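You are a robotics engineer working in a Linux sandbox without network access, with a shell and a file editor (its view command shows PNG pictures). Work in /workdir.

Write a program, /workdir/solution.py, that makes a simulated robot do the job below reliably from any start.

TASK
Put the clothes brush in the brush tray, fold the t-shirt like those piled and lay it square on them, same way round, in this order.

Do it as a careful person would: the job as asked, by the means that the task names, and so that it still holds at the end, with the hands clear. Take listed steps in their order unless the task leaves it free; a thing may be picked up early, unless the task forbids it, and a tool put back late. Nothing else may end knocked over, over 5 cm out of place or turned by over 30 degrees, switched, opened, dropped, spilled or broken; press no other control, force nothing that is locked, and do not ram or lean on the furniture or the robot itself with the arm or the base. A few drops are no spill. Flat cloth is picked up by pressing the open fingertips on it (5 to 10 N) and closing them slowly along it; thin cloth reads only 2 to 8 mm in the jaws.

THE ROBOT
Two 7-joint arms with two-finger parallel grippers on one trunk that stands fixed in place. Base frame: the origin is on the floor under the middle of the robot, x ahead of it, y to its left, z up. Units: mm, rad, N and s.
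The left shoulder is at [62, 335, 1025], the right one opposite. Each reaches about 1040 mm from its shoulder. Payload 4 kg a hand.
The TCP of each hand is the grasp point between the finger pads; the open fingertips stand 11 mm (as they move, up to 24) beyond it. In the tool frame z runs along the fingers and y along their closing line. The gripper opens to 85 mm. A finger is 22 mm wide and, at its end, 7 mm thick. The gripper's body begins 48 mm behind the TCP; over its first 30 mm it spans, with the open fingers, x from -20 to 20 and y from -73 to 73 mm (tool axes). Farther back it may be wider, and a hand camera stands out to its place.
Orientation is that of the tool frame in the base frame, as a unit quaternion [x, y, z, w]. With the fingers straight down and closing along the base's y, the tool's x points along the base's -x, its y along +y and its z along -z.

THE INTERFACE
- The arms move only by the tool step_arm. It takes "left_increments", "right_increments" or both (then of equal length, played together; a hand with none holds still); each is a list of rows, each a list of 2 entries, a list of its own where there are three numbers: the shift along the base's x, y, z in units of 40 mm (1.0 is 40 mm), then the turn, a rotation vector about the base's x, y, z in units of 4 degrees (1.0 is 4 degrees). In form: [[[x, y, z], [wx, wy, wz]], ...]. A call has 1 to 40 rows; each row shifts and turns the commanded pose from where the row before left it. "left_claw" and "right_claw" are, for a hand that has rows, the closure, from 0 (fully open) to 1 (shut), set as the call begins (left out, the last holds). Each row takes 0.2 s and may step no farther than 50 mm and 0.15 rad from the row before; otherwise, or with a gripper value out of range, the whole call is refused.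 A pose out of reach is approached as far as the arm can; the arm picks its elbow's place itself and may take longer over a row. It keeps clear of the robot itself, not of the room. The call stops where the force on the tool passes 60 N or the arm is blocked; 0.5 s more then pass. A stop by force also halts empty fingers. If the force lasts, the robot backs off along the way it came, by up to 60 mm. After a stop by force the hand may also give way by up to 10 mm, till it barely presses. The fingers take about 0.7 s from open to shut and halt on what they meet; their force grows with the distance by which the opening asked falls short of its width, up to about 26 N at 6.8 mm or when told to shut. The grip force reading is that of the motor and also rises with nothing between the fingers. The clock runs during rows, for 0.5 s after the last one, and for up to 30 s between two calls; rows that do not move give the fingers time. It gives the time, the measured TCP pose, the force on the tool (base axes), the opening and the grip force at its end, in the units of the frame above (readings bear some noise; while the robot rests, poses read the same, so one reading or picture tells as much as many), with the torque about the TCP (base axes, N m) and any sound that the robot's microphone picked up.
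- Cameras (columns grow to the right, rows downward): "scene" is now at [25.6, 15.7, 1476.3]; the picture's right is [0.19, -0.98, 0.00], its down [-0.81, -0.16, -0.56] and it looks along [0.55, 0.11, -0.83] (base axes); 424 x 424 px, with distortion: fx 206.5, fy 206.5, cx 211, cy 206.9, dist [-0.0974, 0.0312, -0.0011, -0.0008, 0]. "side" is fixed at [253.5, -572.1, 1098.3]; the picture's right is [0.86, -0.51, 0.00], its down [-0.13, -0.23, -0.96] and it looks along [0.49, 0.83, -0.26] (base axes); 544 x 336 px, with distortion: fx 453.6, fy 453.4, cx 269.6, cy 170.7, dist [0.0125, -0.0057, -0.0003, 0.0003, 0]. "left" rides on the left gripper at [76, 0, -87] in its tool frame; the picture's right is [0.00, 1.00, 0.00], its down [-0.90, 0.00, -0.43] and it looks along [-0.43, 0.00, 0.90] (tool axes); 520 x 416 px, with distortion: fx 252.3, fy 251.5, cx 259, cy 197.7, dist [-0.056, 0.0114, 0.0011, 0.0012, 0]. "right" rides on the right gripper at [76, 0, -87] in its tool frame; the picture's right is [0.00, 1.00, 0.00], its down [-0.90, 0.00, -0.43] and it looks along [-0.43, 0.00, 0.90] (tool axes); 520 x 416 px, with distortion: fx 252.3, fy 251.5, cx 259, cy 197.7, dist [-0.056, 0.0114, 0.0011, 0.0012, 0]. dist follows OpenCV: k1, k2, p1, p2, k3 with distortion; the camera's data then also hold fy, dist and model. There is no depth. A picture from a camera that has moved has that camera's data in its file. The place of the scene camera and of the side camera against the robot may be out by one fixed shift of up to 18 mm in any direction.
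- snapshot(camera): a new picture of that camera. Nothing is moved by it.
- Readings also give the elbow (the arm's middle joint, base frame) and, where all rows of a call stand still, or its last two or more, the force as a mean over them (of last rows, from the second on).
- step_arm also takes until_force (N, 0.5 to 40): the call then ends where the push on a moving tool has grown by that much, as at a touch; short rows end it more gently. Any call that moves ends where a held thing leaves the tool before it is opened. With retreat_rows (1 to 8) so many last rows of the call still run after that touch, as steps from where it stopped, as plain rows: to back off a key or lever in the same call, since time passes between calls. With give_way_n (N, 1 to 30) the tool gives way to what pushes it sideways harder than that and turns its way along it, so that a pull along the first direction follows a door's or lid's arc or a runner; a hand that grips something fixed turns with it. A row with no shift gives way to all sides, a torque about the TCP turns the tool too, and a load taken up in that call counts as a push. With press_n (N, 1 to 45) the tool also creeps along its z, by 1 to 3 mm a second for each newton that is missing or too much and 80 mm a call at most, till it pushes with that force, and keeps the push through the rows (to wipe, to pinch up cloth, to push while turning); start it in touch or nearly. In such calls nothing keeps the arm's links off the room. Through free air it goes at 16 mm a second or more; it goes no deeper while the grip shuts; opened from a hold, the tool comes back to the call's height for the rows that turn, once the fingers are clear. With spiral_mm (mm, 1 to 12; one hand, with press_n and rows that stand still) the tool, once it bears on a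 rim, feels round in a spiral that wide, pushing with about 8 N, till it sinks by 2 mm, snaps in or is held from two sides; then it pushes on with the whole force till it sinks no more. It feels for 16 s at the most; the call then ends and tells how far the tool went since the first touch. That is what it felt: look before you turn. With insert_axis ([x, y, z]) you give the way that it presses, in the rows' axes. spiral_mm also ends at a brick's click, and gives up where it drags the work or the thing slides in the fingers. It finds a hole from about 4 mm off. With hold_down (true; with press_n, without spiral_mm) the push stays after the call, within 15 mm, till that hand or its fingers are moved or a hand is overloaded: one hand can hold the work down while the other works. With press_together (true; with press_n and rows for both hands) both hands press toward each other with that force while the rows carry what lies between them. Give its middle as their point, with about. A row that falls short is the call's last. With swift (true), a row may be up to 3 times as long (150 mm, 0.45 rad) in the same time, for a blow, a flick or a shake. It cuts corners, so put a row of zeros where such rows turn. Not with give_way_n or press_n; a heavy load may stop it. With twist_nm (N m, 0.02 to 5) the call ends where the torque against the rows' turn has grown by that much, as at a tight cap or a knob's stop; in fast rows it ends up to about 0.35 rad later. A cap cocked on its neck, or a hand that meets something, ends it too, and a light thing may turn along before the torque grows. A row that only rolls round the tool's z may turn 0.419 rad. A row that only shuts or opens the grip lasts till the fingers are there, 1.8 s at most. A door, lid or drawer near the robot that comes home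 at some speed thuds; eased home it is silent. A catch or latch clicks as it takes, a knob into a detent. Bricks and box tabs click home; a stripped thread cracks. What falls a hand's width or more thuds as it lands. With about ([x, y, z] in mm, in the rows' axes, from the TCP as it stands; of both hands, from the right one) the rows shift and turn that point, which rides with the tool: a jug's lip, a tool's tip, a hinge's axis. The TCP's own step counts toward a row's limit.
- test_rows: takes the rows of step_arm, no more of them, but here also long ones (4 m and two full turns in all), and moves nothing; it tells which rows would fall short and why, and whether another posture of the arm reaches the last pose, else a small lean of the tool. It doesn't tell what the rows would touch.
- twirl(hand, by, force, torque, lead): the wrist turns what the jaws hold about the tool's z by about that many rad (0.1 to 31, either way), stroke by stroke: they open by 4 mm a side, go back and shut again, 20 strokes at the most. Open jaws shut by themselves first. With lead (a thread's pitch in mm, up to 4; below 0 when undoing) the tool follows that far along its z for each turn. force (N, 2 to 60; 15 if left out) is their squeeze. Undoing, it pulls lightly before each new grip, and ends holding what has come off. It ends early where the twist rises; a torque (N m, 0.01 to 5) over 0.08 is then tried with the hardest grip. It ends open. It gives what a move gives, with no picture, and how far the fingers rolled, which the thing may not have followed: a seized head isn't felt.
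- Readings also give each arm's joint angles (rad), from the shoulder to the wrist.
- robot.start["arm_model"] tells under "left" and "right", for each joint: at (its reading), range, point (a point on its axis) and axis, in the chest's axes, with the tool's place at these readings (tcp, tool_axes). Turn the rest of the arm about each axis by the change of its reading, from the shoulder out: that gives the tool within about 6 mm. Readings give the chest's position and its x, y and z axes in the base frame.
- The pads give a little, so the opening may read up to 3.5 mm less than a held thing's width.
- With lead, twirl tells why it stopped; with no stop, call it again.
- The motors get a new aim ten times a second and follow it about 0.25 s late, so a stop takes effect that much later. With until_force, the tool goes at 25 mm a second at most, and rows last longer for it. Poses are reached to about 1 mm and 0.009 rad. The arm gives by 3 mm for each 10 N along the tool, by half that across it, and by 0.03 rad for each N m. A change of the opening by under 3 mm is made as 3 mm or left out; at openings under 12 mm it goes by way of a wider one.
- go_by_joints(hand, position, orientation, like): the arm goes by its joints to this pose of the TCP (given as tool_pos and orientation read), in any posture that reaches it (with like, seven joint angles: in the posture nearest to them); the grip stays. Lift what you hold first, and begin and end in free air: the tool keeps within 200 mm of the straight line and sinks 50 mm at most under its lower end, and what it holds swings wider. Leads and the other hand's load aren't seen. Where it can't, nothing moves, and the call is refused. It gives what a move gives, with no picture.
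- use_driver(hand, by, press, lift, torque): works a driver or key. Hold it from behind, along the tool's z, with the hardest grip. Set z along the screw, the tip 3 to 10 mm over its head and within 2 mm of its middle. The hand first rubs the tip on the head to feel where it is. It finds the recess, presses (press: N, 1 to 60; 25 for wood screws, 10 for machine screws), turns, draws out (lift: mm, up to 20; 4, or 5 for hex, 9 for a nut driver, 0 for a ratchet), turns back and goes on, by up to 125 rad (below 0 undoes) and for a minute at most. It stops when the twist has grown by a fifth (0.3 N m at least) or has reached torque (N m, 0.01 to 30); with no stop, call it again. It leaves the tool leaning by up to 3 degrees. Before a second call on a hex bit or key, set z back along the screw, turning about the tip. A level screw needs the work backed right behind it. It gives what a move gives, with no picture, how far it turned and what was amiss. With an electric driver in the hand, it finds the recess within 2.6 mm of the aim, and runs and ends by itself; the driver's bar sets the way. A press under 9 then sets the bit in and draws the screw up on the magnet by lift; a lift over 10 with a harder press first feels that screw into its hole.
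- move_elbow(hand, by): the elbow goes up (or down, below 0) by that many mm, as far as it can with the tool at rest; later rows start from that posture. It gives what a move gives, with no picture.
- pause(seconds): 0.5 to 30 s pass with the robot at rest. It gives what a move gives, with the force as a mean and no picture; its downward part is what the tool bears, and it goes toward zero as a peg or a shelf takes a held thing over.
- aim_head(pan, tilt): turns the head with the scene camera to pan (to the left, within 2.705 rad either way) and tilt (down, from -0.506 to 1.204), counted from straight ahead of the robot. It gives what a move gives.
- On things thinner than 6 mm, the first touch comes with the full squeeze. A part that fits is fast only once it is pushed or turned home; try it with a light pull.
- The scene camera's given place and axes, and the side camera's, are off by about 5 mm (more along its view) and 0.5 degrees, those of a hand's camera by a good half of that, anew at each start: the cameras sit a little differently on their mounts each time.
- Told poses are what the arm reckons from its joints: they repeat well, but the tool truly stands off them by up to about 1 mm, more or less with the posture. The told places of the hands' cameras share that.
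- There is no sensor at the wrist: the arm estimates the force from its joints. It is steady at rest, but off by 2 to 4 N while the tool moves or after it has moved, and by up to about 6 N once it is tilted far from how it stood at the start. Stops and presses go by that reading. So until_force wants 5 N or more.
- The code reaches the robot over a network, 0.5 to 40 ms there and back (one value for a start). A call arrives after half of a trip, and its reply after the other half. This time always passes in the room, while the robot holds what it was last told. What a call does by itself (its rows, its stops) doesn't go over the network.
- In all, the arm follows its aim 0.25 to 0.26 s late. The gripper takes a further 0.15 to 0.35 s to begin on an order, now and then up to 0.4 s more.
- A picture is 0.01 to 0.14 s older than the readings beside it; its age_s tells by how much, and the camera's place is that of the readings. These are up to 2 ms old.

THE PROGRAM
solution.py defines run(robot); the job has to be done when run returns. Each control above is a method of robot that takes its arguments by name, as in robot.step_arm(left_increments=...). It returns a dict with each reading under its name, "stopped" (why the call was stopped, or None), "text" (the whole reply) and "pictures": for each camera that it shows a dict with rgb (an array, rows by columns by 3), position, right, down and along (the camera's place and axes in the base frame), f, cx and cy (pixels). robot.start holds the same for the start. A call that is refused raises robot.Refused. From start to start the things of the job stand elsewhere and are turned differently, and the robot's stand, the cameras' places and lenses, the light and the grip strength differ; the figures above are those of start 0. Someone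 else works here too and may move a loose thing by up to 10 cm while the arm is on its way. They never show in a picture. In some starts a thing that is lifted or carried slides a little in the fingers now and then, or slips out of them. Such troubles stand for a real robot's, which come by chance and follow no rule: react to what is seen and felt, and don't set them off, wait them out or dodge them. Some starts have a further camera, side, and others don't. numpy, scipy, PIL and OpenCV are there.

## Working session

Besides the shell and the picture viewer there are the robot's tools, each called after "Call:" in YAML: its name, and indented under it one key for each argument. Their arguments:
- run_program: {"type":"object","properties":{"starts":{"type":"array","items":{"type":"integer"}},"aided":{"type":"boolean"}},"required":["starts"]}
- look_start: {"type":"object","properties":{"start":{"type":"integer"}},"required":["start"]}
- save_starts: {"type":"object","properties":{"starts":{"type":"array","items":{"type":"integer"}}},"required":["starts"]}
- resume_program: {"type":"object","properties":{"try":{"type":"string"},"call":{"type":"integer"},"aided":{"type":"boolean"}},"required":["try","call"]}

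Start 0 reads:
time: 0.0
left_tool_pos: [486.5, 395.2, 1058.4]
left_orientation: [0.0, 1.0, 0.0, 0.0]
left_ft_force: [0.0, 0.0, 0.0]
left_moment: [0.0, 0.0, 0.0]
left_grip_width: 85.2
left_grip_force: 0.0
left_joint angles: [0.33, 0.33, 0.688, 1.484, -0.211, 1.403, -2.777]
left_elbow: [194.8, 290.9, 1422.1]
right_tool_pos: [452.9, -78.9, 1062.5]
right_orientation: [-0.001, 1.0, 0.0, 0.0]
right_ft_force: [0.0, 0.0, 0.0]
right_moment: [0.0, 0.0, 0.0]
right_grip_width: 85.2
right_grip_force: 0.1
right_joint angles: [0.325, 0.407, -0.377, 1.323, 0.147, 1.438, 2.45]
right_elbow: [217.1, -283.2, 1411.8]
chest position: [-0.1, -0.0, 1024.8]
chest axes: [[1.0, 0.0, 0.0], [0.0, 1.0, 0.0], [0.0, 0.0, 1.0]]
head pan, tilt: [0.19, 0.977]
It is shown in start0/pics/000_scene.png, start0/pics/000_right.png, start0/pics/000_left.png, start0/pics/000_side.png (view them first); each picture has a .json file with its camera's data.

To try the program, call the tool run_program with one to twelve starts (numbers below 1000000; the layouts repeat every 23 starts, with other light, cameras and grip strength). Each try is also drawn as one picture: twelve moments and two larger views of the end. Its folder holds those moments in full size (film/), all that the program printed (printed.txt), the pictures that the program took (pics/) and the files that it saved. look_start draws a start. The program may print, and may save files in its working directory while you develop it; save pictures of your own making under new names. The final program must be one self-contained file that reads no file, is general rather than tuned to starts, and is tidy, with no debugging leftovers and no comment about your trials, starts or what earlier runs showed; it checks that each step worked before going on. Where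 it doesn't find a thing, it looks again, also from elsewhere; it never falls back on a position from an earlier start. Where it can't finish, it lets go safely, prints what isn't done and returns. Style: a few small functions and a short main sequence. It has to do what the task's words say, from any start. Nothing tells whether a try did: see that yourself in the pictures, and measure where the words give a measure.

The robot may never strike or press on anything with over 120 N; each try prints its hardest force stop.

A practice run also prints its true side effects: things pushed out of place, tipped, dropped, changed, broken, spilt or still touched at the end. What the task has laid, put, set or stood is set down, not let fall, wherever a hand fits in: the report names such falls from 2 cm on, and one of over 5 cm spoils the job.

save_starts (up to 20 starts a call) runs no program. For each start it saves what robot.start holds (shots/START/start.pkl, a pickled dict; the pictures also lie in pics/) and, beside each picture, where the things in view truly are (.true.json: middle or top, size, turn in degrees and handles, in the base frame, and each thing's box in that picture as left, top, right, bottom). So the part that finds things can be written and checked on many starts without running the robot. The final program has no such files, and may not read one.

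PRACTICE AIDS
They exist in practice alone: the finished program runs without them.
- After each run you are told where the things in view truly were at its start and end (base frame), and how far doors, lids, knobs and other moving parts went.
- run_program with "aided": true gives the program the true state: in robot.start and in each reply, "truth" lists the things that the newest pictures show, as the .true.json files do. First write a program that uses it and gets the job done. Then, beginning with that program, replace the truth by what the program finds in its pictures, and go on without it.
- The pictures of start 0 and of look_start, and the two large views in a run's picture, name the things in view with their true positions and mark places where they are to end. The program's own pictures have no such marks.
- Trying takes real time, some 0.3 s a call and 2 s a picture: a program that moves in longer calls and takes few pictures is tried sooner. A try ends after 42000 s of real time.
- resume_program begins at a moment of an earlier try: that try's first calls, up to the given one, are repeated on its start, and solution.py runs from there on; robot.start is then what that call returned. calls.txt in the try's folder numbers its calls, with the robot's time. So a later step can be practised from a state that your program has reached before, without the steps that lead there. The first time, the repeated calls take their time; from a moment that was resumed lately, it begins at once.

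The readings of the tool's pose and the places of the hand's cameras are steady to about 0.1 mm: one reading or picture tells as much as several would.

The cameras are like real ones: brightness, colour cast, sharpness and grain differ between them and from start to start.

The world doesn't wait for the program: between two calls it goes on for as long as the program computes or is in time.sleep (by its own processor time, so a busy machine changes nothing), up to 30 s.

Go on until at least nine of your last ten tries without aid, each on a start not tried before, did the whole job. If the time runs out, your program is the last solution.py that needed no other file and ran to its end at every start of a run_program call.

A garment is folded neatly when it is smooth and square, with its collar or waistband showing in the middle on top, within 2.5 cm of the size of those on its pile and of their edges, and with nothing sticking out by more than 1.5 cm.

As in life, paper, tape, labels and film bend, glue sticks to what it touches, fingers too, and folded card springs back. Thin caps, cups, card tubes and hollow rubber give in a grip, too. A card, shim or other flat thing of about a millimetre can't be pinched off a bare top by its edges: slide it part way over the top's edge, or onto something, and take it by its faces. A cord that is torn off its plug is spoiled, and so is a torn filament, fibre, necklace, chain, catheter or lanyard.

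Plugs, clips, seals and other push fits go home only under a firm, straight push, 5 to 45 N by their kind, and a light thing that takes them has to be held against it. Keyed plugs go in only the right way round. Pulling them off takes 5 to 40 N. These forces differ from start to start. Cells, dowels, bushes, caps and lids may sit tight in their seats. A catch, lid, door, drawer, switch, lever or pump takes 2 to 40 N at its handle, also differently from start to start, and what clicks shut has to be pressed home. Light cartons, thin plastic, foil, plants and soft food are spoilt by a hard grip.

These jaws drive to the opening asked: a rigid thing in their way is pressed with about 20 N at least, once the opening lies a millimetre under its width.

```bash
cd /workdir; ls -laR . | head -60; cat start0/pics/*.json; nproc; free -g; python3 -c "import cv2, numpy, scipy; print(cv2.__version__, numpy.__version__, scipy.__version__)"
```

```text
.:
total 16
drwxr-xr-x  4 agent agent 4096 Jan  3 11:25 .
drwxr-xr-x 22 root  root  4096 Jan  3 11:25 ..
drwxr-xr-x  2 agent agent 4096 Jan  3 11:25 pics
drwxr-xr-x  3 agent agent 4096 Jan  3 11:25 start0

./pics:
total 8
drwxr-xr-x 2 agent agent 4096 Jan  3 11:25 .
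drwxr-xr-x 4 agent agent 4096 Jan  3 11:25 ..

./start0:
total 12
drwxr-xr-x 3 agent agent 4096 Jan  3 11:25 .
drwxr-xr-x 4 agent agent 4096 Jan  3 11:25 ..
drwxr-xr-x 2 agent agent 4096 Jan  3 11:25 pics

./start0/pics:
total 1020
drwxr-xr-x 2 agent agent   4096 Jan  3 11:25 .
drwxr-xr-x 3 agent agent   4096 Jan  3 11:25 ..
-rw-r--r-- 1 agent agent    270 Jan  1  1970 000_left.json
-rw-r--r-- 1 agent agent 253880 Jan  1  1970 000_left.png
-rw-r--r-- 1 agent agent    270 Jan  1  1970 000_right.json
-rw-r--r-- 1 agent agent 250814 Jan  1  1970 000_right.png
-rw-r--r-- 1 agent agent    272 Jan  1  1970 000_scene.json
-rw-r--r-- 1 agent agent 237634 Jan  1  1970 000_scene.png
-rw-r--r-- 1 agent agent    276 Jan  1  1970 000_side.json
-rw-r--r-- 1 agent agent 266311 Jan  1  1970 000_side.png
{"position": [410.8, 395.9, 1145.0], "right": [0.001, 1.0, -0.0007], "down": [0.9026, -0.0005, 0.4304], "along": [0.4304, -0.001, -0.9026], "f": 252.3, "cx": 259.0, "cy": 197.7, "fy": 251.5, "dist": [-0.056, 0.0114, 0.0011, 0.0012, 0], "model": "radial", "age_s": 0.089}{"position": [377.1, -78.3, 1150.0], "right": [-0.0003, 1.0, 0.0004], "down": [0.9027, 0.0001, 0.4301], "along": [0.4301, 0.0005, -0.9027], "f": 252.3, "cx": 259.0, "cy": 197.7, "fy": 251.5, "dist": [-0.056, 0.0114, 0.0011, 0.0012, 0], "model": "radial", "age_s": 0.086}{"position": [25.6, 15.7, 1476.3], "right": [0.1887, -0.982, 0.0], "down": [-0.814, -0.1564, -0.5595], "along": [0.5494, 0.1055, -0.8289], "f": 206.5, "cx": 211.0, "cy": 206.9, "fy": 206.5, "dist": [-0.0974, 0.0312, -0.0011, -0.0008, 0], "model": "radial", "age_s": 0.081}{"position": [253.5, -572.1, 1098.3], "right": [0.8618, -0.5072, 0.0], "down": [-0.1337, -0.2272, -0.9646], "along": [0.4893, 0.8313, -0.2636], "f": 453.6, "cx": 269.6, "cy": 170.7, "fy": 453.4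, "dist": [0.0125, -0.0057, -0.0003, 0.0003, 0], "model": "radial", "age_s": 0.083}2
               total        used        free      shared  buff/cache   available
Mem:               3           0           3           0           0           3
Swap:              0           0           0
4.12.0 2.3.5 1.16.1
```

View /workdir/start0/pics/000_scene.png

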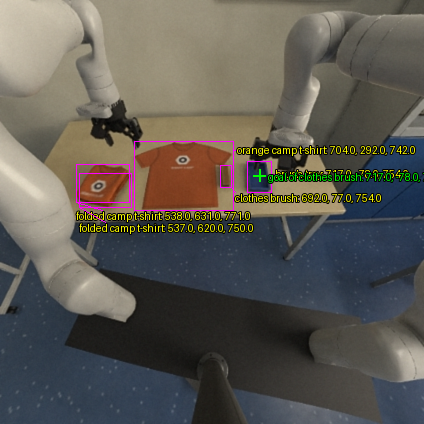

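View /workdir/start0/pics/000_right.png

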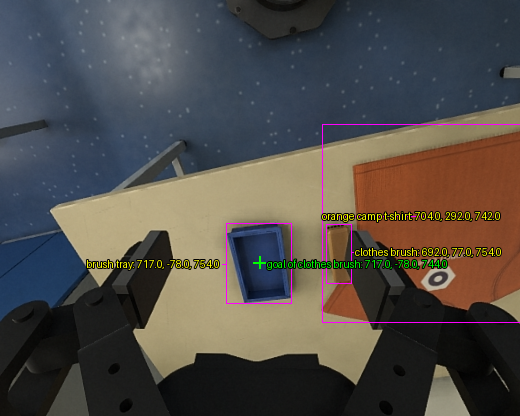

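View /workdir/start0/pics/000_left.png

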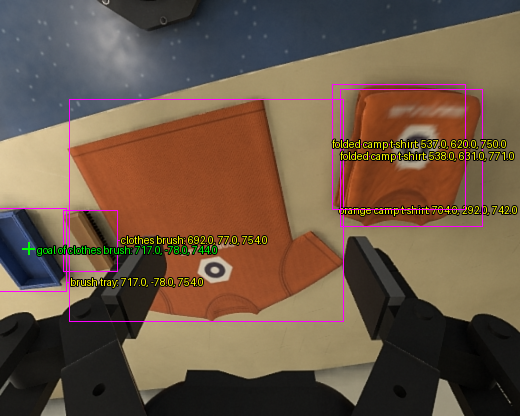

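View /workdir/start0/pics/000_side.png

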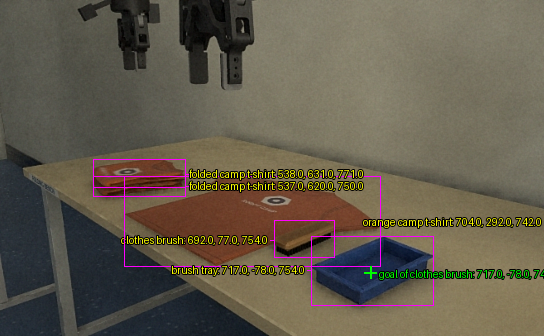

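Call:
save_starts:
  starts: [0,1,2,3,4,5,6,7,8,9,10,11,12,13,14,15,16,17,18,19]

```text
shots/0: start.pkl, pics/000_scene.true.json, pics/000_right.true.json, pics/000_left.true.json, pics/000_side.true.json
shots/1: start.pkl, pics/000_scene.true.json, pics/000_right.true.json, pics/000_left.true.json, pics/000_side.true.json
shots/2: start.pkl, pics/000_scene.true.json, pics/000_right.true.json, pics/000_left.true.json, pics/000_side.true.json
shots/3: start.pkl, pics/000_scene.true.json, pics/000_right.true.json, pics/000_left.true.json, pics/000_side.true.json
shots/4: start.pkl, pics/000_scene.true.json, pics/000_right.true.json, pics/000_left.true.json, pics/000_side.true.json
shots/5: start.pkl, pics/000_scene.true.json, pics/000_right.true.json, pics/000_left.true.json, pics/000_side.true.json
shots/6: start.pkl, pics/000_scene.true.json, pics/000_right.true.json, pics/000_left.true.json, pics/000_side.true.json
shots/7: start.pkl, pics/000_scene.true.json, pics/000_right.true.json, pics/000_left.true.json, pics/000_side.true.json
shots/8: start.pkl, pics/000_scene.true.json, pics/000_right.true.json, pics/000_left.true.json, pics/000_side.true.json
shots/9: start.pkl, pics/000_scene.true.json, pics/000_right.true.json, pics/000_left.true.json, pics/000_side.true.json
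shots/10: start.pkl, pics/000_scene.true.json, pics/000_right.true.json, pics/000_left.true.json, pics/000_side.true.json
shots/11: start.pkl, pics/000_scene.true.json, pics/000_right.true.json, pics/000_left.true.json, pics/000_side.true.json
shots/12: start.pkl, pics/000_scene.true.json, pics/000_right.true.json, pics/000_left.true.json, pics/000_side.true.json
shots/13: start.pkl, pics/000_scene.true.json, pics/000_right.true.json, pics/000_left.true.json, pics/000_side.true.json
shots/14: start.pkl, pics/000_scene.true.json, pics/000_right.true.json, pics/000_left.true.json, pics/000_side.true.json
shots/15: start.pkl, pics/000_scene.true.json, pics/000_right.true.json, pics/000_left.true.json, pics/000_side.true.json
shots/16: start.pkl, pics/000_scene.true.json, pics/000_right.true.json, pics/000_left.true.json, pics/000_side.true.json
shots/17: start.pkl, pics/000_scene.true.json, pics/000_right.true.json, pics/000_left.true.json, pics/000_side.true.json
shots/18: start.pkl, pics/000_scene.true.json, pics/000_right.true.json, pics/000_left.true.json, pics/000_side.true.json
shots/19: start.pkl, pics/000_scene.true.json, pics/000_right.true.json, pics/000_left.true.json, pics/000_side.true.json
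```

Call:
save_starts:
  starts: [20,21,22]

```text
shots/20: start.pkl, pics/000_scene.true.json, pics/000_right.true.json, pics/000_left.true.json, pics/000_side.true.json
shots/21: start.pkl, pics/000_scene.true.json, pics/000_right.true.json, pics/000_left.true.json, pics/000_side.true.json
shots/22: start.pkl, pics/000_scene.true.json, pics/000_right.true.json, pics/000_left.true.json, pics/000_side.true.json
```

```bash
cd /workdir; ls shots/0 shots/0/pics; cat shots/0/pics/000_scene.true.json; echo; python3 -c "
import pickle, json
s=pickle.load(open('shots/0/start.pkl','rb'))
for k,v in s.items():
    if k=='pictures':
        for c,p in v.items(): print(c,{a:(b if a!='rgb' else b.shape) for a,b in p.items()})
    else: print(k,repr(v))
"
```

```text
shots/0:
pics
start.pkl

shots/0/pics:
000_left.json
000_left.png
000_left.true.json
000_right.json
000_right.png
000_right.true.json
000_scene.json
000_scene.png
000_scene.true.json
000_side.json
000_side.png
000_side.true.json
{"time_s": 0.0, "things": [{"name": "clothes brush", "centre": [692.0, 77.0, 754.0], "size": [130.0, 40.0, 28.0], "yaw": 13.0, "tilt": 0, "foot_top_z": [740.0, 768.0], "box": [220, 165, 231, 187]}, {"name": "brush tray", "top": [717.0, -78.0, 744.0], "size": [152.0, 72.0], "yaw": 9.0}, {"name": "orange camp t-shirt", "centre": [704.0, 292.0, 742.0], "corners": [[872.0, 71.0, 743.0], [760.0, 563.0, 743.0], [441.0, 403.0, 742.0], [515.0, 78.0, 742.0]], "top_z": 748.0, "own_corners": [[441.0, 403.0, 742.0], [515.0, 78.0, 742.0], [872.0, 71.0, 743.0], [760.0, 563.0, 743.0]], "lies_open": 1.0, "neck": [901.0, 337.0, 742.0], "box": [134, 141, 233, 210]}, {"name": "folded camp t-shirt", "centre": [538.0, 631.0, 771.0], "size": [189.0, 229.0, 21.0], "yaw": -90.0, "tilt": 0, "foot_top_z": [761.0,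 782.0], "box": [76, 164, 129, 202]}, {"name": "folded camp t-shirt", "centre": [537.0, 620.0, 750.0], "size": [189.0, 229.0, 21.0], "yaw": -92.0, "tilt": 0, "foot_top_z": [738.0, 762.0], "box": [79, 173, 131, 207]}, {"name": "brush tray", "centre": [717.0, -78.0, 754.0], "size": [180.0, 100.0, 28.0], "yaw": 9.0, "tilt": 0, "foot_top_z": [740.0, 768.0], "box": [247, 161, 271, 192]}]}
stopped None
text 'time: 0.0\nleft_tool_pos: [486.5, 395.2, 1058.4]\nleft_orientation: [0.0, 1.0, 0.0, 0.0]\nleft_ft_force: [0.0, 0.0, 0.0]\nleft_moment: [0.0, 0.0, 0.0]\nleft_grip_width: 85.2\nleft_grip_force: 0.0\nleft_joint angles: [0.33, 0.33, 0.688, 1.484, -0.211, 1.403, -2.777]\nleft_elbow: [194.8, 290.9, 1422.1]\nright_tool_pos: [452.9, -78.9, 1062.5]\nright_orientation: [-0.001, 1.0, 0.0, 0.0]\nright_ft_force: [0.0, 0.0, 0.0]\nright_moment: [0.0, 0.0, 0.0]\nright_grip_width: 85.2\nright_grip_force: 0.1\nright_joint angles: [0.325, 0.407, -0.377, 1.323, 0.147, 1.438, 2.45]\nright_elbow: [217.1, -283.2, 1411.8]\nchest position: [-0.1, -0.0, 1024.8]\nchest axes: [[1.0, 0.0, 0.0], [0.0, 1.0, 0.0], [0.0, 0.0, 1.0]]\nhead pan, tilt: [0.19, 0.977]'
time 0.0
left_tool_pos [486.5, 395.2, 1058.4]
left_orientation [0.0, 1.0, 0.0, 0.0]
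left_ft_force [0.0, 0.0, 0.0]
left_moment [0.0, 0.0, 0.0]
left_grip_width 85.2
left_grip_force 0.0
left_joint angles [0.33, 0.33, 0.688, 1.484, -0.211, 1.403, -2.777]
left_elbow [194.8, 290.9, 1422.1]
right_tool_pos [452.9, -78.9, 1062.5]
right_orientation [-0.001, 1.0, 0.0, 0.0]
right_ft_force [0.0, 0.0, 0.0]
right_moment [0.0, 0.0, 0.0]
right_grip_width 85.2
right_grip_force 0.1
right_joint angles [0.325, 0.407, -0.377, 1.323, 0.147, 1.438, 2.45]
right_elbow [217.1, -283.2, 1411.8]
chest position [-0.1, -0.0, 1024.8]
chest axes [[1.0, 0.0, 0.0], [0.0, 1.0, 0.0], [0.0, 0.0, 1.0]]
head pan, tilt [0.19, 0.977]
scene {'position': array([  25.6,   15.7, 1476.3]), 'right': array([ 0.1887, -0.982 ,  0.    ]), 'down': array([-0.814 , -0.1564, -0.5595]), 'along': array([ 0.5494,  0.1055, -0.8289]), 'f': 206.5, 'cx': 211.0, 'cy': 206.9, 'fy': 206.5, 'dist': array([-0.0974,  0.0312, -0.0011, -0.0008,  0.    ]), 'model': 'radial', 'age_s': 0.081, 'rgb': (424, 424, 3)}
right {'position': array([ 377.1,  -78.3, 1150. ]), 'right': array([-3.e-04,  1.e+00,  4.e-04]), 'down': array([9.027e-01, 1.000e-04, 4.301e-01]), 'along': array([ 4.301e-01,  5.000e-04, -9.027e-01]), 'f': 252.3, 'cx': 259.0, 'cy': 197.7, 'fy': 251.5, 'dist': array([-0.056 ,  0.0114,  0.0011,  0.0012,  0.    ]), 'model': 'radial', 'age_s': 0.086, 'rgb': (416, 520, 3)}
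left {'position': array([ 410.8,  395.9, 1145. ]), 'right': array([ 1.e-03,  1.e+00, -7.e-04]), 'down': array([ 9.026e-01, -5.000e-04,  4.304e-01]), 'along': array([ 0.4304, -0.001 , -0.9026]), 'f': 252.3, 'cx': 259.0, 'cy': 197.7, 'fy': 251.5, 'dist': array([-0.056 ,  0.0114,  0.0011,  0.0012,  0.    ]), 'model': 'radial', 'age_s': 0.089, 'rgb': (416, 520, 3)}
side {'position': array([ 253.5, -572.1, 1098.3]), 'right': array([ 0.8618, -0.5072,  0.    ]), 'down': array([-0.1337, -0.2272, -0.9646]), 'along': array([ 0.4893,  0.8313, -0.2636]), 'f': 453.6, 'cx': 269.6, 'cy': 170.7, 'fy': 453.4, 'dist': array([ 0.0125, -0.0057, -0.0003,  0.0003,  0.    ]), 'model': 'radial', 'age_s': 0.083, 'rgb': (336, 544, 3)}
arm_model {'left': {'at': [0.33057, 0.32987, 0.68696, 1.48318, -0.21031, 1.4029, -2.7763], 'range': [[-3.05433, 3.05433], [-2.19911, 2.19911], [-3.05433, 3.05433], [0.03491, 2.53073], [-3.05433, 3.05433], [-2.04204, 2.04204], [-3.05433, 3.05433]], 'point': [[60.0, 330.0, -128.4], [61.7, 335.1, 0.0], [128.3, 319.0, 199.0], [194.7, 291.0, 396.8], [388.8, 358.4, 360.7], [486.4, 395.5, 343.1], [486.6, 395.3, 175.6]], 'axis': [[0.0, 0.0, -1.0], [0.3245, 0.9459, 0.0], [0.3064, -0.1051, 0.9461], [-0.3165, 0.9261, 0.2054], [0.9211, 0.3518, -0.1666], [-0.3569, 0.9342, -0.0005], [0.0006, -0.0003, -1.0]], 'slides': [False, False, False, False, False, False, False], 'tcp': [486.6, 395.3, 33.6], 'tool_axes': [[-1.0, 0.0003, -0.0006], [0.0003, 1.0, -0.0003], [0.0006, -0.0003, -1.0]]}, 'right': {'at': [0.32446, 0.40614, -0.37664, 1.32383, 0.14661, 1.4385, 2.45009], 'range': [[-3.05433, 3.05433], [-2.19911, 2.19911], [-3.05433, 3.05433], [0.03491, 2.53073], [-3.05433, 3.05433], [-2.04204, 2.04204], [-3.05433, 3.05433]], 'point': [[60.0, -330.0, -128.4], [61.7, -335.1, 0.0], [142.5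, -314.6, 193.3], [217.4, -283.2, 387.5], [372.5, -146.4, 361.0], [453.2, -79.2, 347.0], [453.1, -78.9, 179.6]], 'axis': [[0.0, 0.0, 1.0], [-0.3188, 0.9478, 0.0], [-0.3745, -0.126, -0.9186], [-0.6167, 0.7737, 0.1453], [-0.763, -0.6329, 0.1316], [-0.6384, 0.7697, 0.0006], [0.0001, -0.0006, 1.0]], 'slides': [False, False, False, False, False, False, False], 'tcp': [453.0, -78.9, 37.5], 'tool_axes': [[-1.0, -0.001, 0.0001], [-0.001, 1.0, 0.0006], [-0.0001, 0.0006, -1.0]]}}
```

```bash
cd /workdir; python3 -c "
import pickle, json, cv2, numpy as np
ims=[]
for i in range(23):
    s=pickle.load(open(f'shots/{i}/start.pkl','rb'))
    im=s['pictures']['scene']['rgb']
    print(i, im.shape, list(s['pictures']), s['left_tool_pos'], s['right_tool_pos'], s.get('chest position'))
    im=cv2.resize(im,(400,400))[:,:,::-1].copy()
    cv2.putText(im,str(i),(5,25),0,0.9,(0,255,255),2)
    ims.append(im)
ims.append(np.zeros_like(ims[0]))
for k in range(2):
    cv2.imwrite(f'pics/m{k}.png',np.vstack([np.hstack(ims[k*12+r*4:k*12+r*4+4]) for r in range(3)]))
"
```

```text
0 (424, 424, 3) ['scene', 'right', 'left', 'side'] [486.5, 395.2, 1058.4] [452.9, -78.9, 1062.5] [-0.1, -0.0, 1024.8]
1 (424, 424, 3) ['scene', 'right', 'left', 'side'] [491.0, 233.6, 1063.7] [511.7, -182.9, 1009.3] [0.2, -0.0, 1024.8]
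2 (424, 424, 3) ['scene', 'right', 'left', 'side'] [550.1, 300.5, 987.9] [521.1, -153.7, 1026.0] [0.0, -0.2, 1024.8]
3 (424, 424, 3) ['scene', 'right', 'left', 'side'] [476.2, 260.9, 1050.3] [500.4, -211.3, 997.8] [-0.1, 0.2, 1024.8]
4 (424, 424, 3) ['scene', 'right', 'left', 'side'] [459.5, 289.4, 1052.4] [516.7, -168.6, 1044.3] [0.0, 0.1, 1024.9]
5 (424, 424, 3) ['scene', 'right', 'left', 'side'] [422.2, 182.4, 1077.3] [504.0, -203.0, 1007.0] [-0.1, -0.1, 1024.7]
6 (424, 424, 3) ['scene', 'right', 'left', 'side'] [508.0, 326.6, 1013.7] [442.7, -124.5, 1041.5] [-0.1, -0.0, 1024.9]
7 (424, 424, 3) ['scene', 'right', 'left', 'side'] [543.3, 349.4, 1000.1] [520.7, -154.8, 1001.4] [0.1, -0.1, 1024.8]
8 (424, 424, 3) ['scene', 'right', 'left', 'side'] [488.8, 238.8, 1042.0] [512.0, -181.8, 1043.7] [0.1, -0.0, 1024.9]
9 (424, 424, 3) ['scene', 'right', 'left', 'side'] [469.0, 274.8, 1026.3] [504.1, -202.8, 1037.3] [-0.0, 0.2, 1024.8]
10 (424, 424, 3) ['scene', 'right', 'left', 'side'] [448.9, 306.8, 1041.6] [374.1, -44.7, 1037.2] [0.2, 0.0, 1024.8]
11 (424, 424, 3) ['scene', 'right', 'left', 'side'] [487.7, 240.4, 1021.3] [506.4, -196.2, 1029.4] [-0.0, 0.0, 1024.8]
12 (424, 424, 3) ['scene', 'right', 'left', 'side'] [479.2, 256.3, 993.6] [444.7, -116.2, 1039.4] [-0.1, -0.1, 1024.9]
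13 (424, 424, 3) ['scene', 'right', 'left', 'side'] [480.9, 253.1, 1019.0] [518.2, -164.2, 997.5] [-0.0, 0.1, 1024.6]
14 (424, 424, 3) ['scene', 'right', 'left', 'side'] [489.7, 235.8, 991.3] [487.1, -240.7, 1019.7] [0.2, -0.1, 1024.7]
15 (424, 424, 3) ['scene', 'right', 'left', 'side'] [472.8, 267.8, 1031.8] [429.5, -164.3, 1074.5] [0.2, -0.1, 1025.0]
16 (424, 424, 3) ['scene', 'right', 'left', 'side'] [554.2, 293.2, 975.5] [493.5, -227.5, 1045.2] [0.1, 0.0, 1024.9]
17 (424, 424, 3) ['scene', 'right', 'left', 'side'] [507.8, 193.0, 1007.4] [515.6, -171.3, 983.3] [-0.0, 0.0, 1024.8]
18 (424, 424, 3) ['scene', 'right', 'left', 'side'] [494.2, 226.7, 991.1] [520.4, -156.9, 1006.7] [0.1, 0.0, 1024.9]
19 (424, 424, 3) ['scene', 'right', 'left', 'side'] [490.7, 234.0, 1066.1] [513.2, -180.5, 972.7] [-0.0, -0.0, 1024.7]
20 (424, 424, 3) ['scene', 'right', 'left', 'side'] [519.3, 350.3, 1006.7] [509.7, -187.0, 1038.5] [-0.0, 0.1, 1024.9]
21 (424, 424, 3) ['scene', 'right', 'left', 'side'] [478.5, 257.1, 997.8] [489.2, -236.8, 1058.1] [-0.1, 0.0, 1024.6]
22 (424, 424, 3) ['scene', 'right', 'left', 'side'] [457.0, 294.1, 1043.8] [449.7, -94.1, 1032.6] [-0.1, -0.1, 1024.8]
```

View /workdir/pics/m0.png

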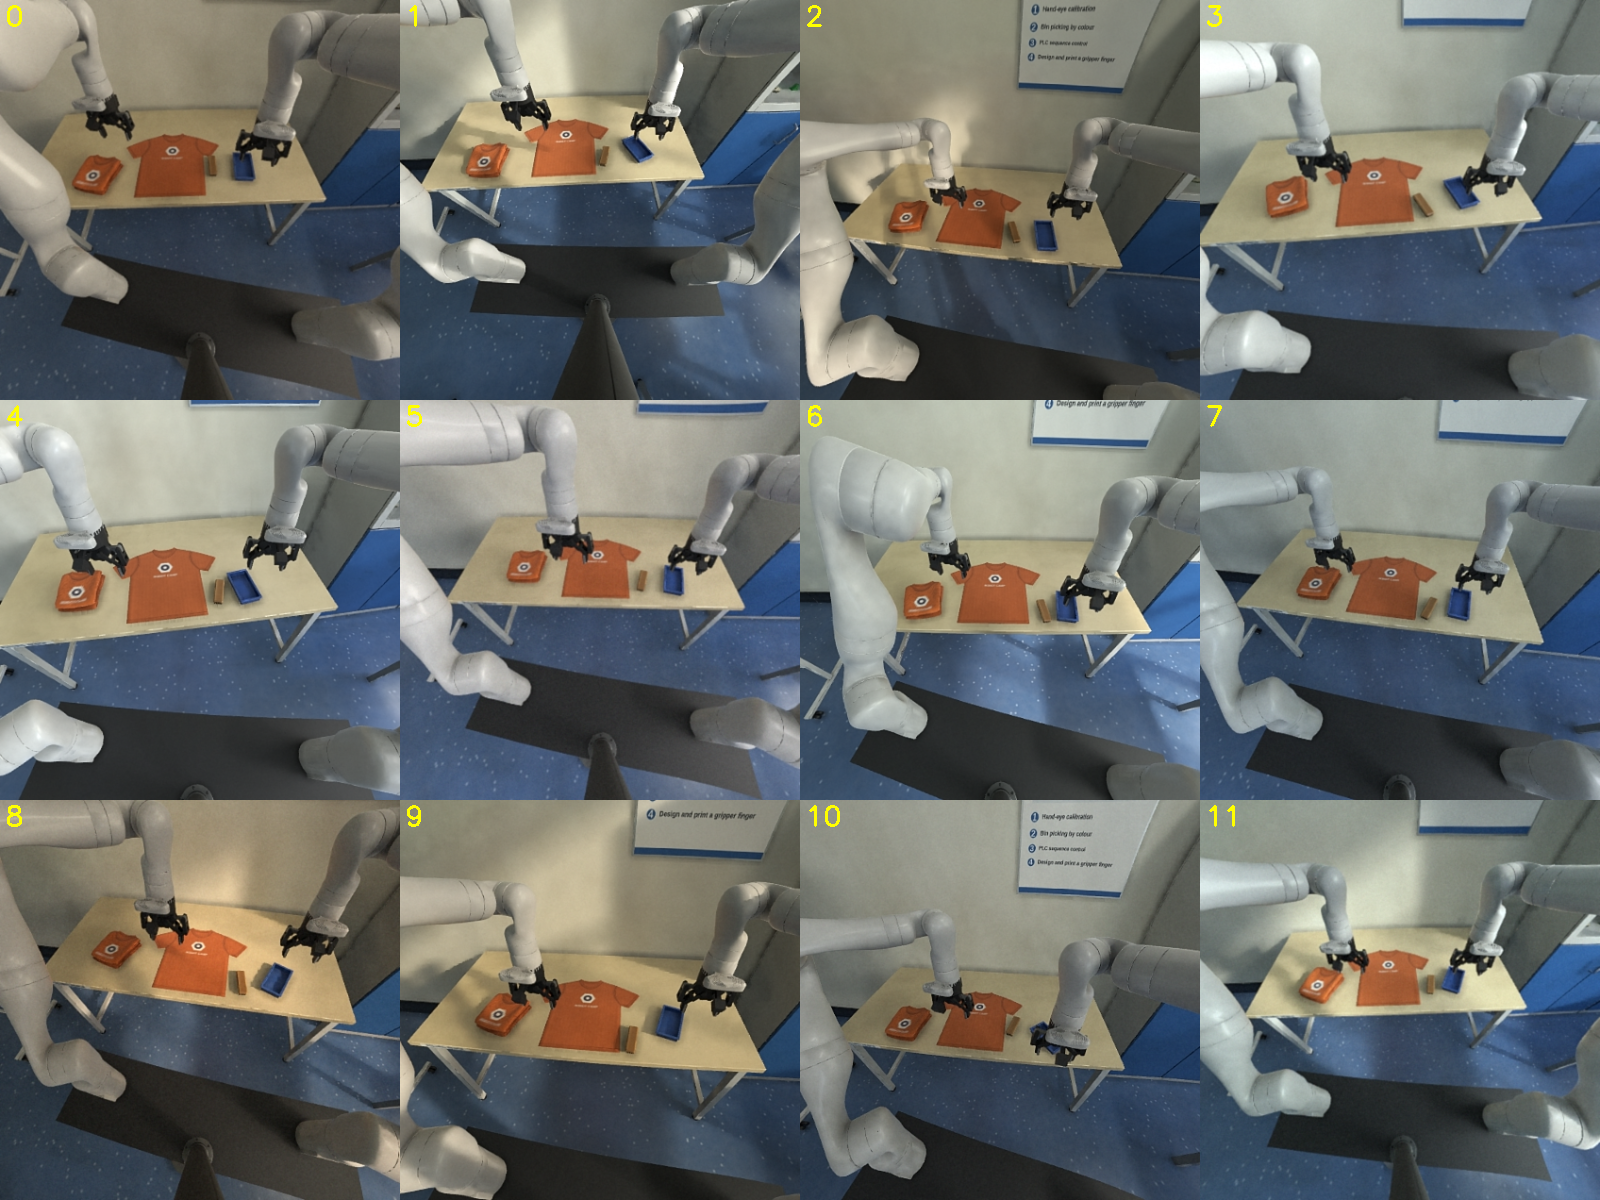

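View /workdir/pics/m1.png

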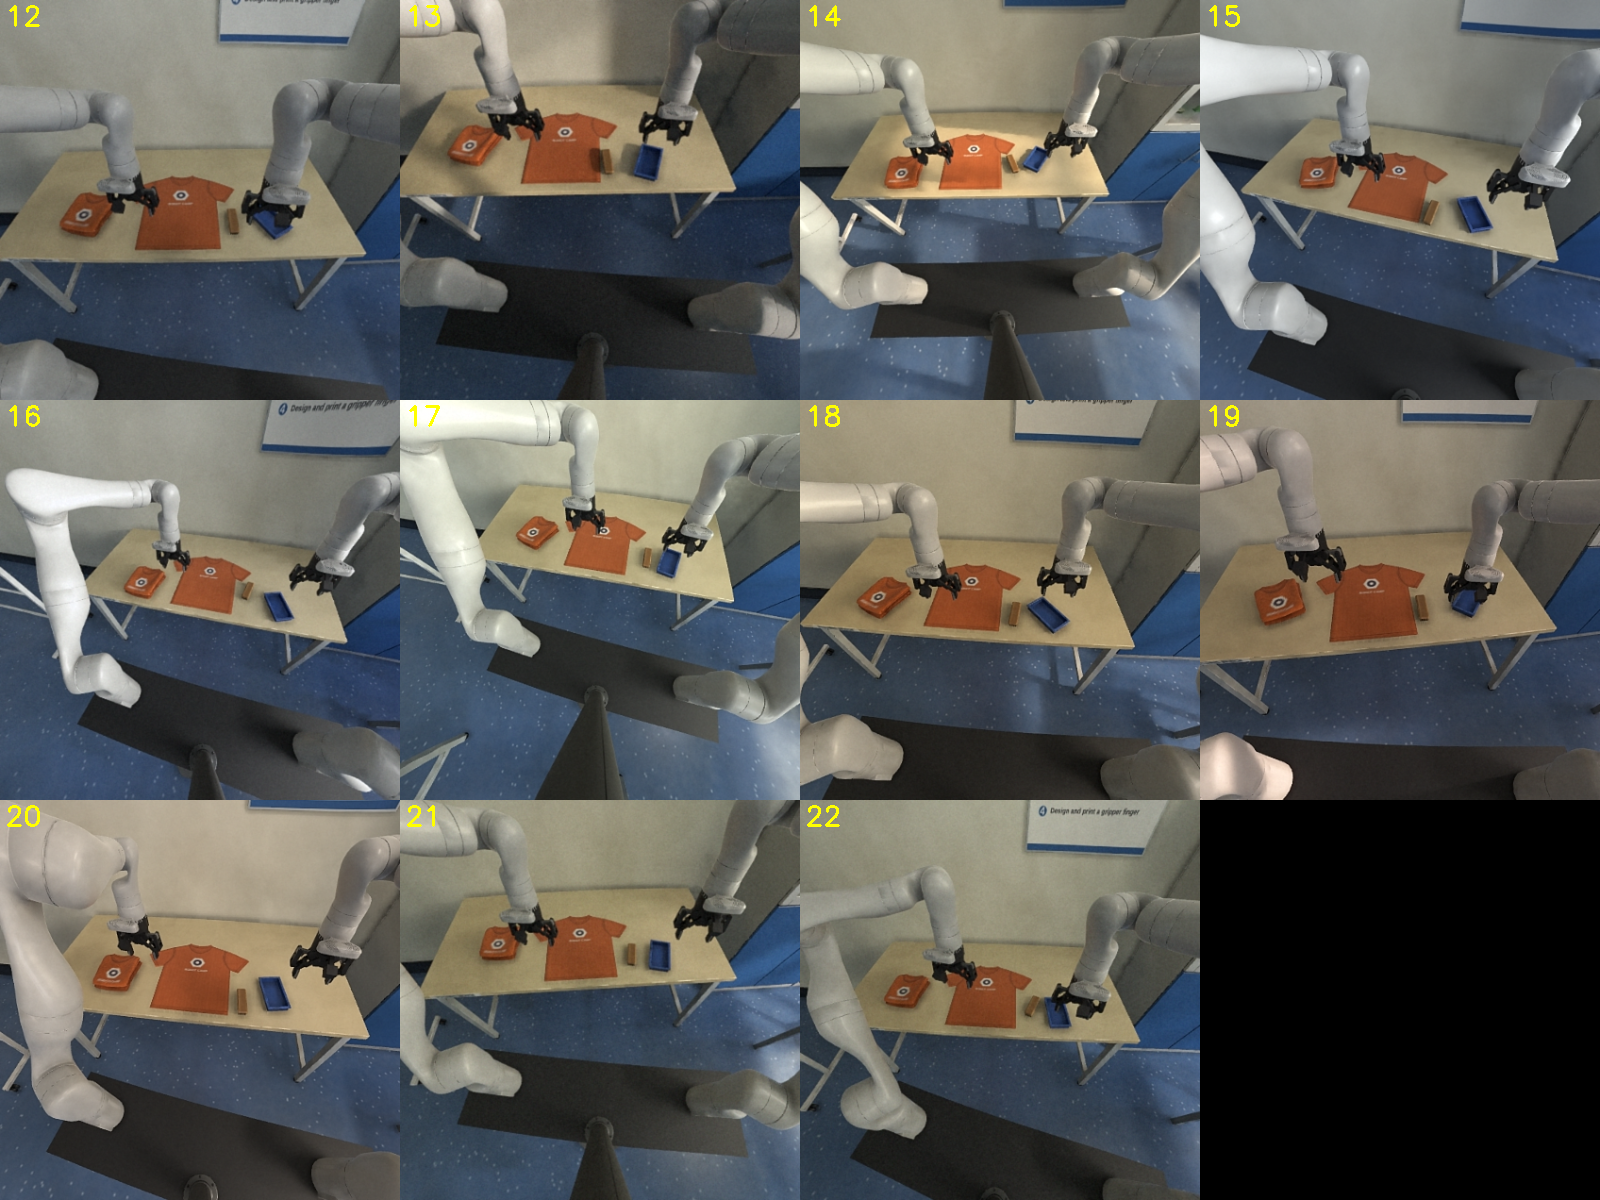

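```bash
cd /workdir; python3 -c "
import json, numpy as np
for i in range(23):
    t=json.load(open(f'shots/{i}/pics/000_scene.true.json'))['things']
    print('---',i)
    for x in t:
        x.pop('box',None)
        n=x.pop('name')
        if 'corners' in x:
            c=np.array(x['own_corners']); 
            print('  ',n,x['centre'],c[:,:2].astype(int).tolist(),x['neck'],'W',round(np.linalg.norm(c[0]-c[1])),'span',round(np.linalg.norm(c[2]-c[3])),'L',round(np.linalg.norm((c[0]+c[1])/2-x['neck'])), x['top_z'], x['lies_open'])
        elif 'top' in x: pass
        else: print('  ',n,x['centre'],x['size'],x['yaw'],x['foot_top_z'])
"
```

```text
--- 0
   clothes brush [692.0, 77.0, 754.0] [130.0, 40.0, 28.0] 13.0 [740.0, 768.0]
   orange camp t-shirt [704.0, 292.0, 742.0] [[441, 403], [515, 78], [872, 71], [760, 563]] [901.0, 337.0, 742.0] W 333 span 505 L 434 748.0 1.0
   folded camp t-shirt [538.0, 631.0, 771.0] [189.0, 229.0, 21.0] -90.0 [761.0, 782.0]
   folded camp t-shirt [537.0, 620.0, 750.0] [189.0, 229.0, 21.0] -92.0 [738.0, 762.0]
   brush tray [717.0, -78.0, 754.0] [180.0, 100.0, 28.0] 9.0 [740.0, 768.0]
--- 1
   clothes brush [637.0, -26.0, 754.0] [130.0, 40.0, 28.0] -10.0 [740.0, 768.0]
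   orange camp t-shirt [745.0, 199.0, 742.0] [[502, 349], [526, 16], [877, -45], [842, 458]] [947.0, 213.0, 742.0] W 334 span 504 L 434 748.0 1.0
   brush tray [696.0, -207.0, 754.0] [180.0, 100.0, 28.0] 29.0 [740.0, 768.0]
--- 2
   clothes brush [629.0, 30.0, 754.0] [130.0, 40.0, 28.0] 20.0 [740.0, 768.0]
   orange camp t-shirt [751.0, 259.0, 742.0] [[512, 416], [527, 83], [876, 12], [854, 517]] [953.0, 268.0, 742.0] W 333 span 505 L 434 748.0 1.0
   brush tray [631.0, -128.0, 754.0] [180.0, 100.0, 28.0] 6.0 [740.0, 768.0]
   folded camp t-shirt [645.0, 635.0, 771.0] [189.0, 229.0, 21.0] -73.0 [761.0, 782.0]
   folded camp t-shirt [648.0, 633.0, 750.0] [189.0, 229.0, 21.0] -76.0 [738.0, 762.0]
--- 3
   clothes brush [636.0, -42.0, 754.0] [130.0, 40.0, 28.0] 30.0 [740.0, 768.0]
   orange camp t-shirt [757.0, 196.0, 742.0] [[501, 323], [554, -5], [910, -35], [830, 463]] [957.0, 228.0, 742.0] W 332 span 504 L 435 748.0 1.0
   brush tray [724.0, -218.0, 754.0] [180.0, 100.0, 28.0] 23.0 [740.0, 768.0]
--- 4
   clothes brush [651.0, -50.0, 754.0] [130.0, 40.0, 28.0] -3.0 [740.0, 768.0]
   orange camp t-shirt [730.0, 200.0, 742.0] [[471, 318], [535, -9], [892, -26], [794, 469]] [929.0, 239.0, 742.0] W 333 span 505 L 434 748.0 1.0
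   brush tray [688.0, -160.0, 754.0] [180.0, 100.0, 28.0] 19.0 [740.0, 768.0]
   folded camp t-shirt [627.0, 575.0, 771.0] [189.0, 229.0, 21.0] -77.0 [761.0, 782.0]
   folded camp t-shirt [627.0, 566.0, 750.0] [189.0, 229.0, 21.0] -80.0 [738.0, 762.0]
--- 5
   clothes brush [650.0, -92.0, 754.0] [130.0, 40.0, 28.0] -6.0 [740.0, 768.0]
   orange camp t-shirt [744.0, 159.0, 742.0] [[491, 291], [539, -39], [894, -75], [822, 425]] [945.0, 187.0, 742.0] W 333 span 505 L 434 748.0 1.0
   brush tray [682.0, -252.0, 754.0] [180.0, 100.0, 28.0] -4.0 [740.0, 768.0]
--- 6
   clothes brush [628.0, -39.0, 754.0] [130.0, 40.0, 28.0] 22.0 [740.0, 768.0]
   orange camp t-shirt [735.0, 231.0, 742.0] [[471, 339], [548, 15], [905, 12], [788, 503]] [932.0, 278.0, 742.0] W 333 span 505 L 434 748.0 1.0
   folded camp t-shirt [555.0, 557.0, 771.0] [189.0, 229.0, 21.0] -63.0 [761.0, 782.0]
   folded camp t-shirt [557.0, 555.0, 750.0] [189.0, 229.0, 21.0] -66.0 [738.0, 762.0]
   brush tray [683.0, -145.0, 754.0] [180.0, 100.0, 28.0] 5.0 [740.0, 768.0]
--- 7
   clothes brush [606.0, -19.0, 754.0] [130.0, 40.0, 28.0] -17.0 [740.0, 768.0]
   orange camp t-shirt [761.0, 212.0, 742.0] [[523, 370], [536, 37], [885, -35], [866, 469]] [963.0, 220.0, 742.0] W 333 span 504 L 434 748.0 1.0
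   brush tray [659.0, -162.0, 754.0] [180.0, 100.0, 28.0] -6.0 [740.0, 768.0]
   folded camp t-shirt [679.0, 577.0, 771.0] [189.0, 229.0, 21.0] -86.0 [761.0, 782.0]
   folded camp t-shirt [678.0, 569.0, 750.0] [189.0, 229.0, 21.0] -89.0 [738.0, 762.0]
--- 8
   clothes brush [602.0, -40.0, 754.0] [130.0, 40.0, 28.0] 12.0 [740.0, 768.0]
   orange camp t-shirt [733.0, 205.0, 742.0] [[489, 352], [516, 20], [869, -37], [827, 466]] [935.0, 222.0, 742.0] W 333 span 505 L 434 748.0 1.0
   brush tray [659.0, -199.0, 754.0] [180.0, 100.0, 28.0] -20.0 [740.0, 768.0]
--- 9
   clothes brush [579.0, -31.0, 754.0] [130.0, 40.0, 28.0] -4.0 [740.0, 768.0]
   orange camp t-shirt [737.0, 196.0, 742.0] [[494, 345], [518, 13], [870, -48], [834, 456]] [940.0, 210.0, 742.0] W 333 span 505 L 435 748.0 1.0
   brush tray [696.0, -195.0, 754.0] [180.0, 100.0, 28.0] -14.0 [740.0, 768.0]
   folded camp t-shirt [637.0, 567.0, 771.0] [189.0, 229.0, 21.0] -99.0 [761.0, 782.0]
   folded camp t-shirt [634.0, 557.0, 750.0] [189.0, 229.0, 21.0] -101.0 [738.0, 762.0]
--- 10
   clothes brush [693.0, 130.0, 754.0] [130.0, 40.0, 28.0] -8.0 [740.0, 768.0]
   orange camp t-shirt [731.0, 349.0, 742.0] [[475, 475], [531, 147], [887, 120], [802, 617]] [931.0, 383.0, 742.0] W 333 span 504 L 434 748.0 1.0
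   brush tray [665.0, -57.0, 754.0] [180.0, 100.0, 28.0] 47.0 [740.0, 768.0]
--- 11
   clothes brush [670.0, -102.0, 754.0] [130.0, 40.0, 28.0] -3.0 [740.0, 768.0]
   orange camp t-shirt [751.0, 144.0, 742.0] [[501, 282], [540, -49], [895, -94], [835, 408]] [952.0, 167.0, 742.0] W 333 span 506 L 434 748.0 1.0
   brush tray [715.0, -234.0, 754.0] [180.0, 100.0, 28.0] -19.0 [740.0, 768.0]
   folded camp t-shirt [630.0, 507.0, 771.0] [189.0, 229.0, 21.0] -103.0 [761.0, 782.0]
   folded camp t-shirt [626.0, 501.0, 750.0] [189.0, 229.0, 21.0] -105.0 [738.0, 762.0]
--- 12
   clothes brush [677.0, -49.0, 754.0] [130.0, 40.0, 28.0] 8.0 [740.0, 768.0]
   orange camp t-shirt [749.0, 189.0, 742.0] [[496, 322], [542, -8], [897, -45], [828, 455]] [950.0, 217.0, 742.0] W 333 span 505 L 435 748.0 1.0
   brush tray [701.0, -202.0, 754.0] [180.0, 100.0, 28.0] 38.0 [740.0, 768.0]
   folded camp t-shirt [648.0, 581.0, 771.0] [189.0, 229.0, 21.0] -93.0 [761.0, 782.0]
   folded camp t-shirt [646.0, 568.0, 750.0] [189.0, 229.0, 21.0] -95.0 [738.0, 762.0]
--- 13
   clothes brush [623.0, 0.0, 754.0] [130.0, 40.0, 28.0] 11.0 [740.0, 768.0]
   orange camp t-shirt [735.0, 208.0, 742.0] [[488, 351], [521, 20], [874, -32], [825, 470]] [937.0, 228.0, 742.0] W 333 span 504 L 435 748.0 1.0
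   brush tray [634.0, -180.0, 754.0] [180.0, 100.0, 28.0] -13.0 [740.0, 768.0]
--- 14
   clothes brush [688.0, -88.0, 754.0] [130.0, 40.0, 28.0] 13.0 [740.0, 768.0]
   orange camp t-shirt [760.0, 140.0, 742.0] [[531, 310], [526, -23], [871, -114], [879, 391]] [963.0, 137.0, 742.0] W 333 span 505 L 435 748.0 1.0
   brush tray [720.0, -232.0, 754.0] [180.0, 100.0, 28.0] -34.0 [740.0, 768.0]
   folded camp t-shirt [658.0, 522.0, 771.0] [189.0, 229.0, 21.0] -86.0 [761.0, 782.0]
   folded camp t-shirt [660.0, 517.0, 750.0] [189.0, 229.0, 21.0] -88.0 [738.0, 762.0]
--- 15
   clothes brush [589.0, 33.0, 754.0] [130.0, 40.0, 28.0] -9.0 [740.0, 768.0]
   orange camp t-shirt [765.0, 241.0, 742.0] [[535, 410], [531, 77], [877, -13], [882, 492]] [967.0, 238.0, 742.0] W 333 span 505 L 434 748.0 1.0
   brush tray [625.0, -151.0, 754.0] [180.0, 100.0, 28.0] 23.0 [740.0, 768.0]
--- 16
   clothes brush [708.0, -63.0, 754.0] [130.0, 40.0, 28.0] -11.0 [740.0, 768.0]
   orange camp t-shirt [757.0, 180.0, 742.0] [[517, 335], [533, 3], [883, -67], [860, 437]] [959.0, 189.0, 742.0] W 332 span 505 L 434 748.0 1.0
   folded camp t-shirt [627.0, 537.0, 771.0] [189.0, 229.0, 21.0] -91.0 [761.0, 782.0]
   brush tray [637.0, -230.0, 754.0] [180.0, 100.0, 28.0] 21.0 [740.0, 768.0]
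   folded camp t-shirt [626.0, 525.0, 750.0] [189.0, 229.0, 21.0] -94.0 [738.0, 762.0]
--- 17
   clothes brush [655.0, -91.0, 754.0] [130.0, 40.0, 28.0] 2.0 [740.0, 768.0]
   orange camp t-shirt [738.0, 186.0, 742.0] [[495, 336], [519, 4], [870, -57], [835, 446]] [940.0, 201.0, 742.0] W 333 span 504 L 434 748.0 1.0
   brush tray [654.0, -212.0, 754.0] [180.0, 100.0, 28.0] -10.0 [740.0, 768.0]
--- 18
   clothes brush [625.0, -28.0, 754.0] [130.0, 40.0, 28.0] -8.0 [740.0, 768.0]
   orange camp t-shirt [767.0, 203.0, 742.0] [[536, 369], [535, 36], [882, -50], [882, 455]] [970.0, 203.0, 742.0] W 333 span 505 L 435 748.0 1.0
   brush tray [631.0, -175.0, 754.0] [180.0, 100.0, 28.0] 39.0 [740.0, 768.0]
--- 19
   clothes brush [664.0, -68.0, 754.0] [130.0, 40.0, 28.0] 7.0 [740.0, 768.0]
   orange camp t-shirt [744.0, 150.0, 742.0] [[491, 281], [539, -48], [894, -84], [822, 416]] [945.0, 179.0, 742.0] W 332 span 505 L 435 748.0 1.0
   brush tray [720.0, -276.0, 754.0] [180.0, 100.0, 28.0] -30.0 [740.0, 768.0]
--- 20
   clothes brush [597.0, -10.0, 754.0] [130.0, 40.0, 28.0] 10.0 [740.0, 768.0]
   orange camp t-shirt [730.0, 231.0, 742.0] [[479, 366], [522, 35], [877, -4], [811, 496]] [931.0, 258.0, 742.0] W 334 span 504 L 434 748.0 1.0
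   brush tray [675.0, -140.0, 754.0] [180.0, 100.0, 28.0] 17.0 [740.0, 768.0]
   folded camp t-shirt [636.0, 602.0, 771.0] [189.0, 229.0, 21.0] -81.0 [761.0, 782.0]
   folded camp t-shirt [636.0, 594.0, 750.0] [189.0, 229.0, 21.0] -84.0 [738.0, 762.0]
--- 21
   clothes brush [676.0, -89.0, 754.0] [130.0, 40.0, 28.0] -1.0 [740.0, 768.0]
   orange camp t-shirt [746.0, 174.0, 742.0] [[490, 300], [544, -28], [900, -56], [817, 442]] [945.0, 207.0, 742.0] W 332 span 505 L 434 748.0 1.0
   brush tray [682.0, -225.0, 754.0] [180.0, 100.0, 28.0] -5.0 [740.0, 768.0]
--- 22
   clothes brush [677.0, 38.0, 754.0] [130.0, 40.0, 28.0] -9.0 [740.0, 768.0]
   orange camp t-shirt [719.0, 303.0, 742.0] [[454, 411], [532, 87], [889, 84], [771, 575]] [916.0, 350.0, 742.0] W 333 span 505 L 435 748.0 1.0
   brush tray [673.0, -84.0, 754.0] [180.0, 100.0, 28.0] 17.0 [740.0, 768.0]
```

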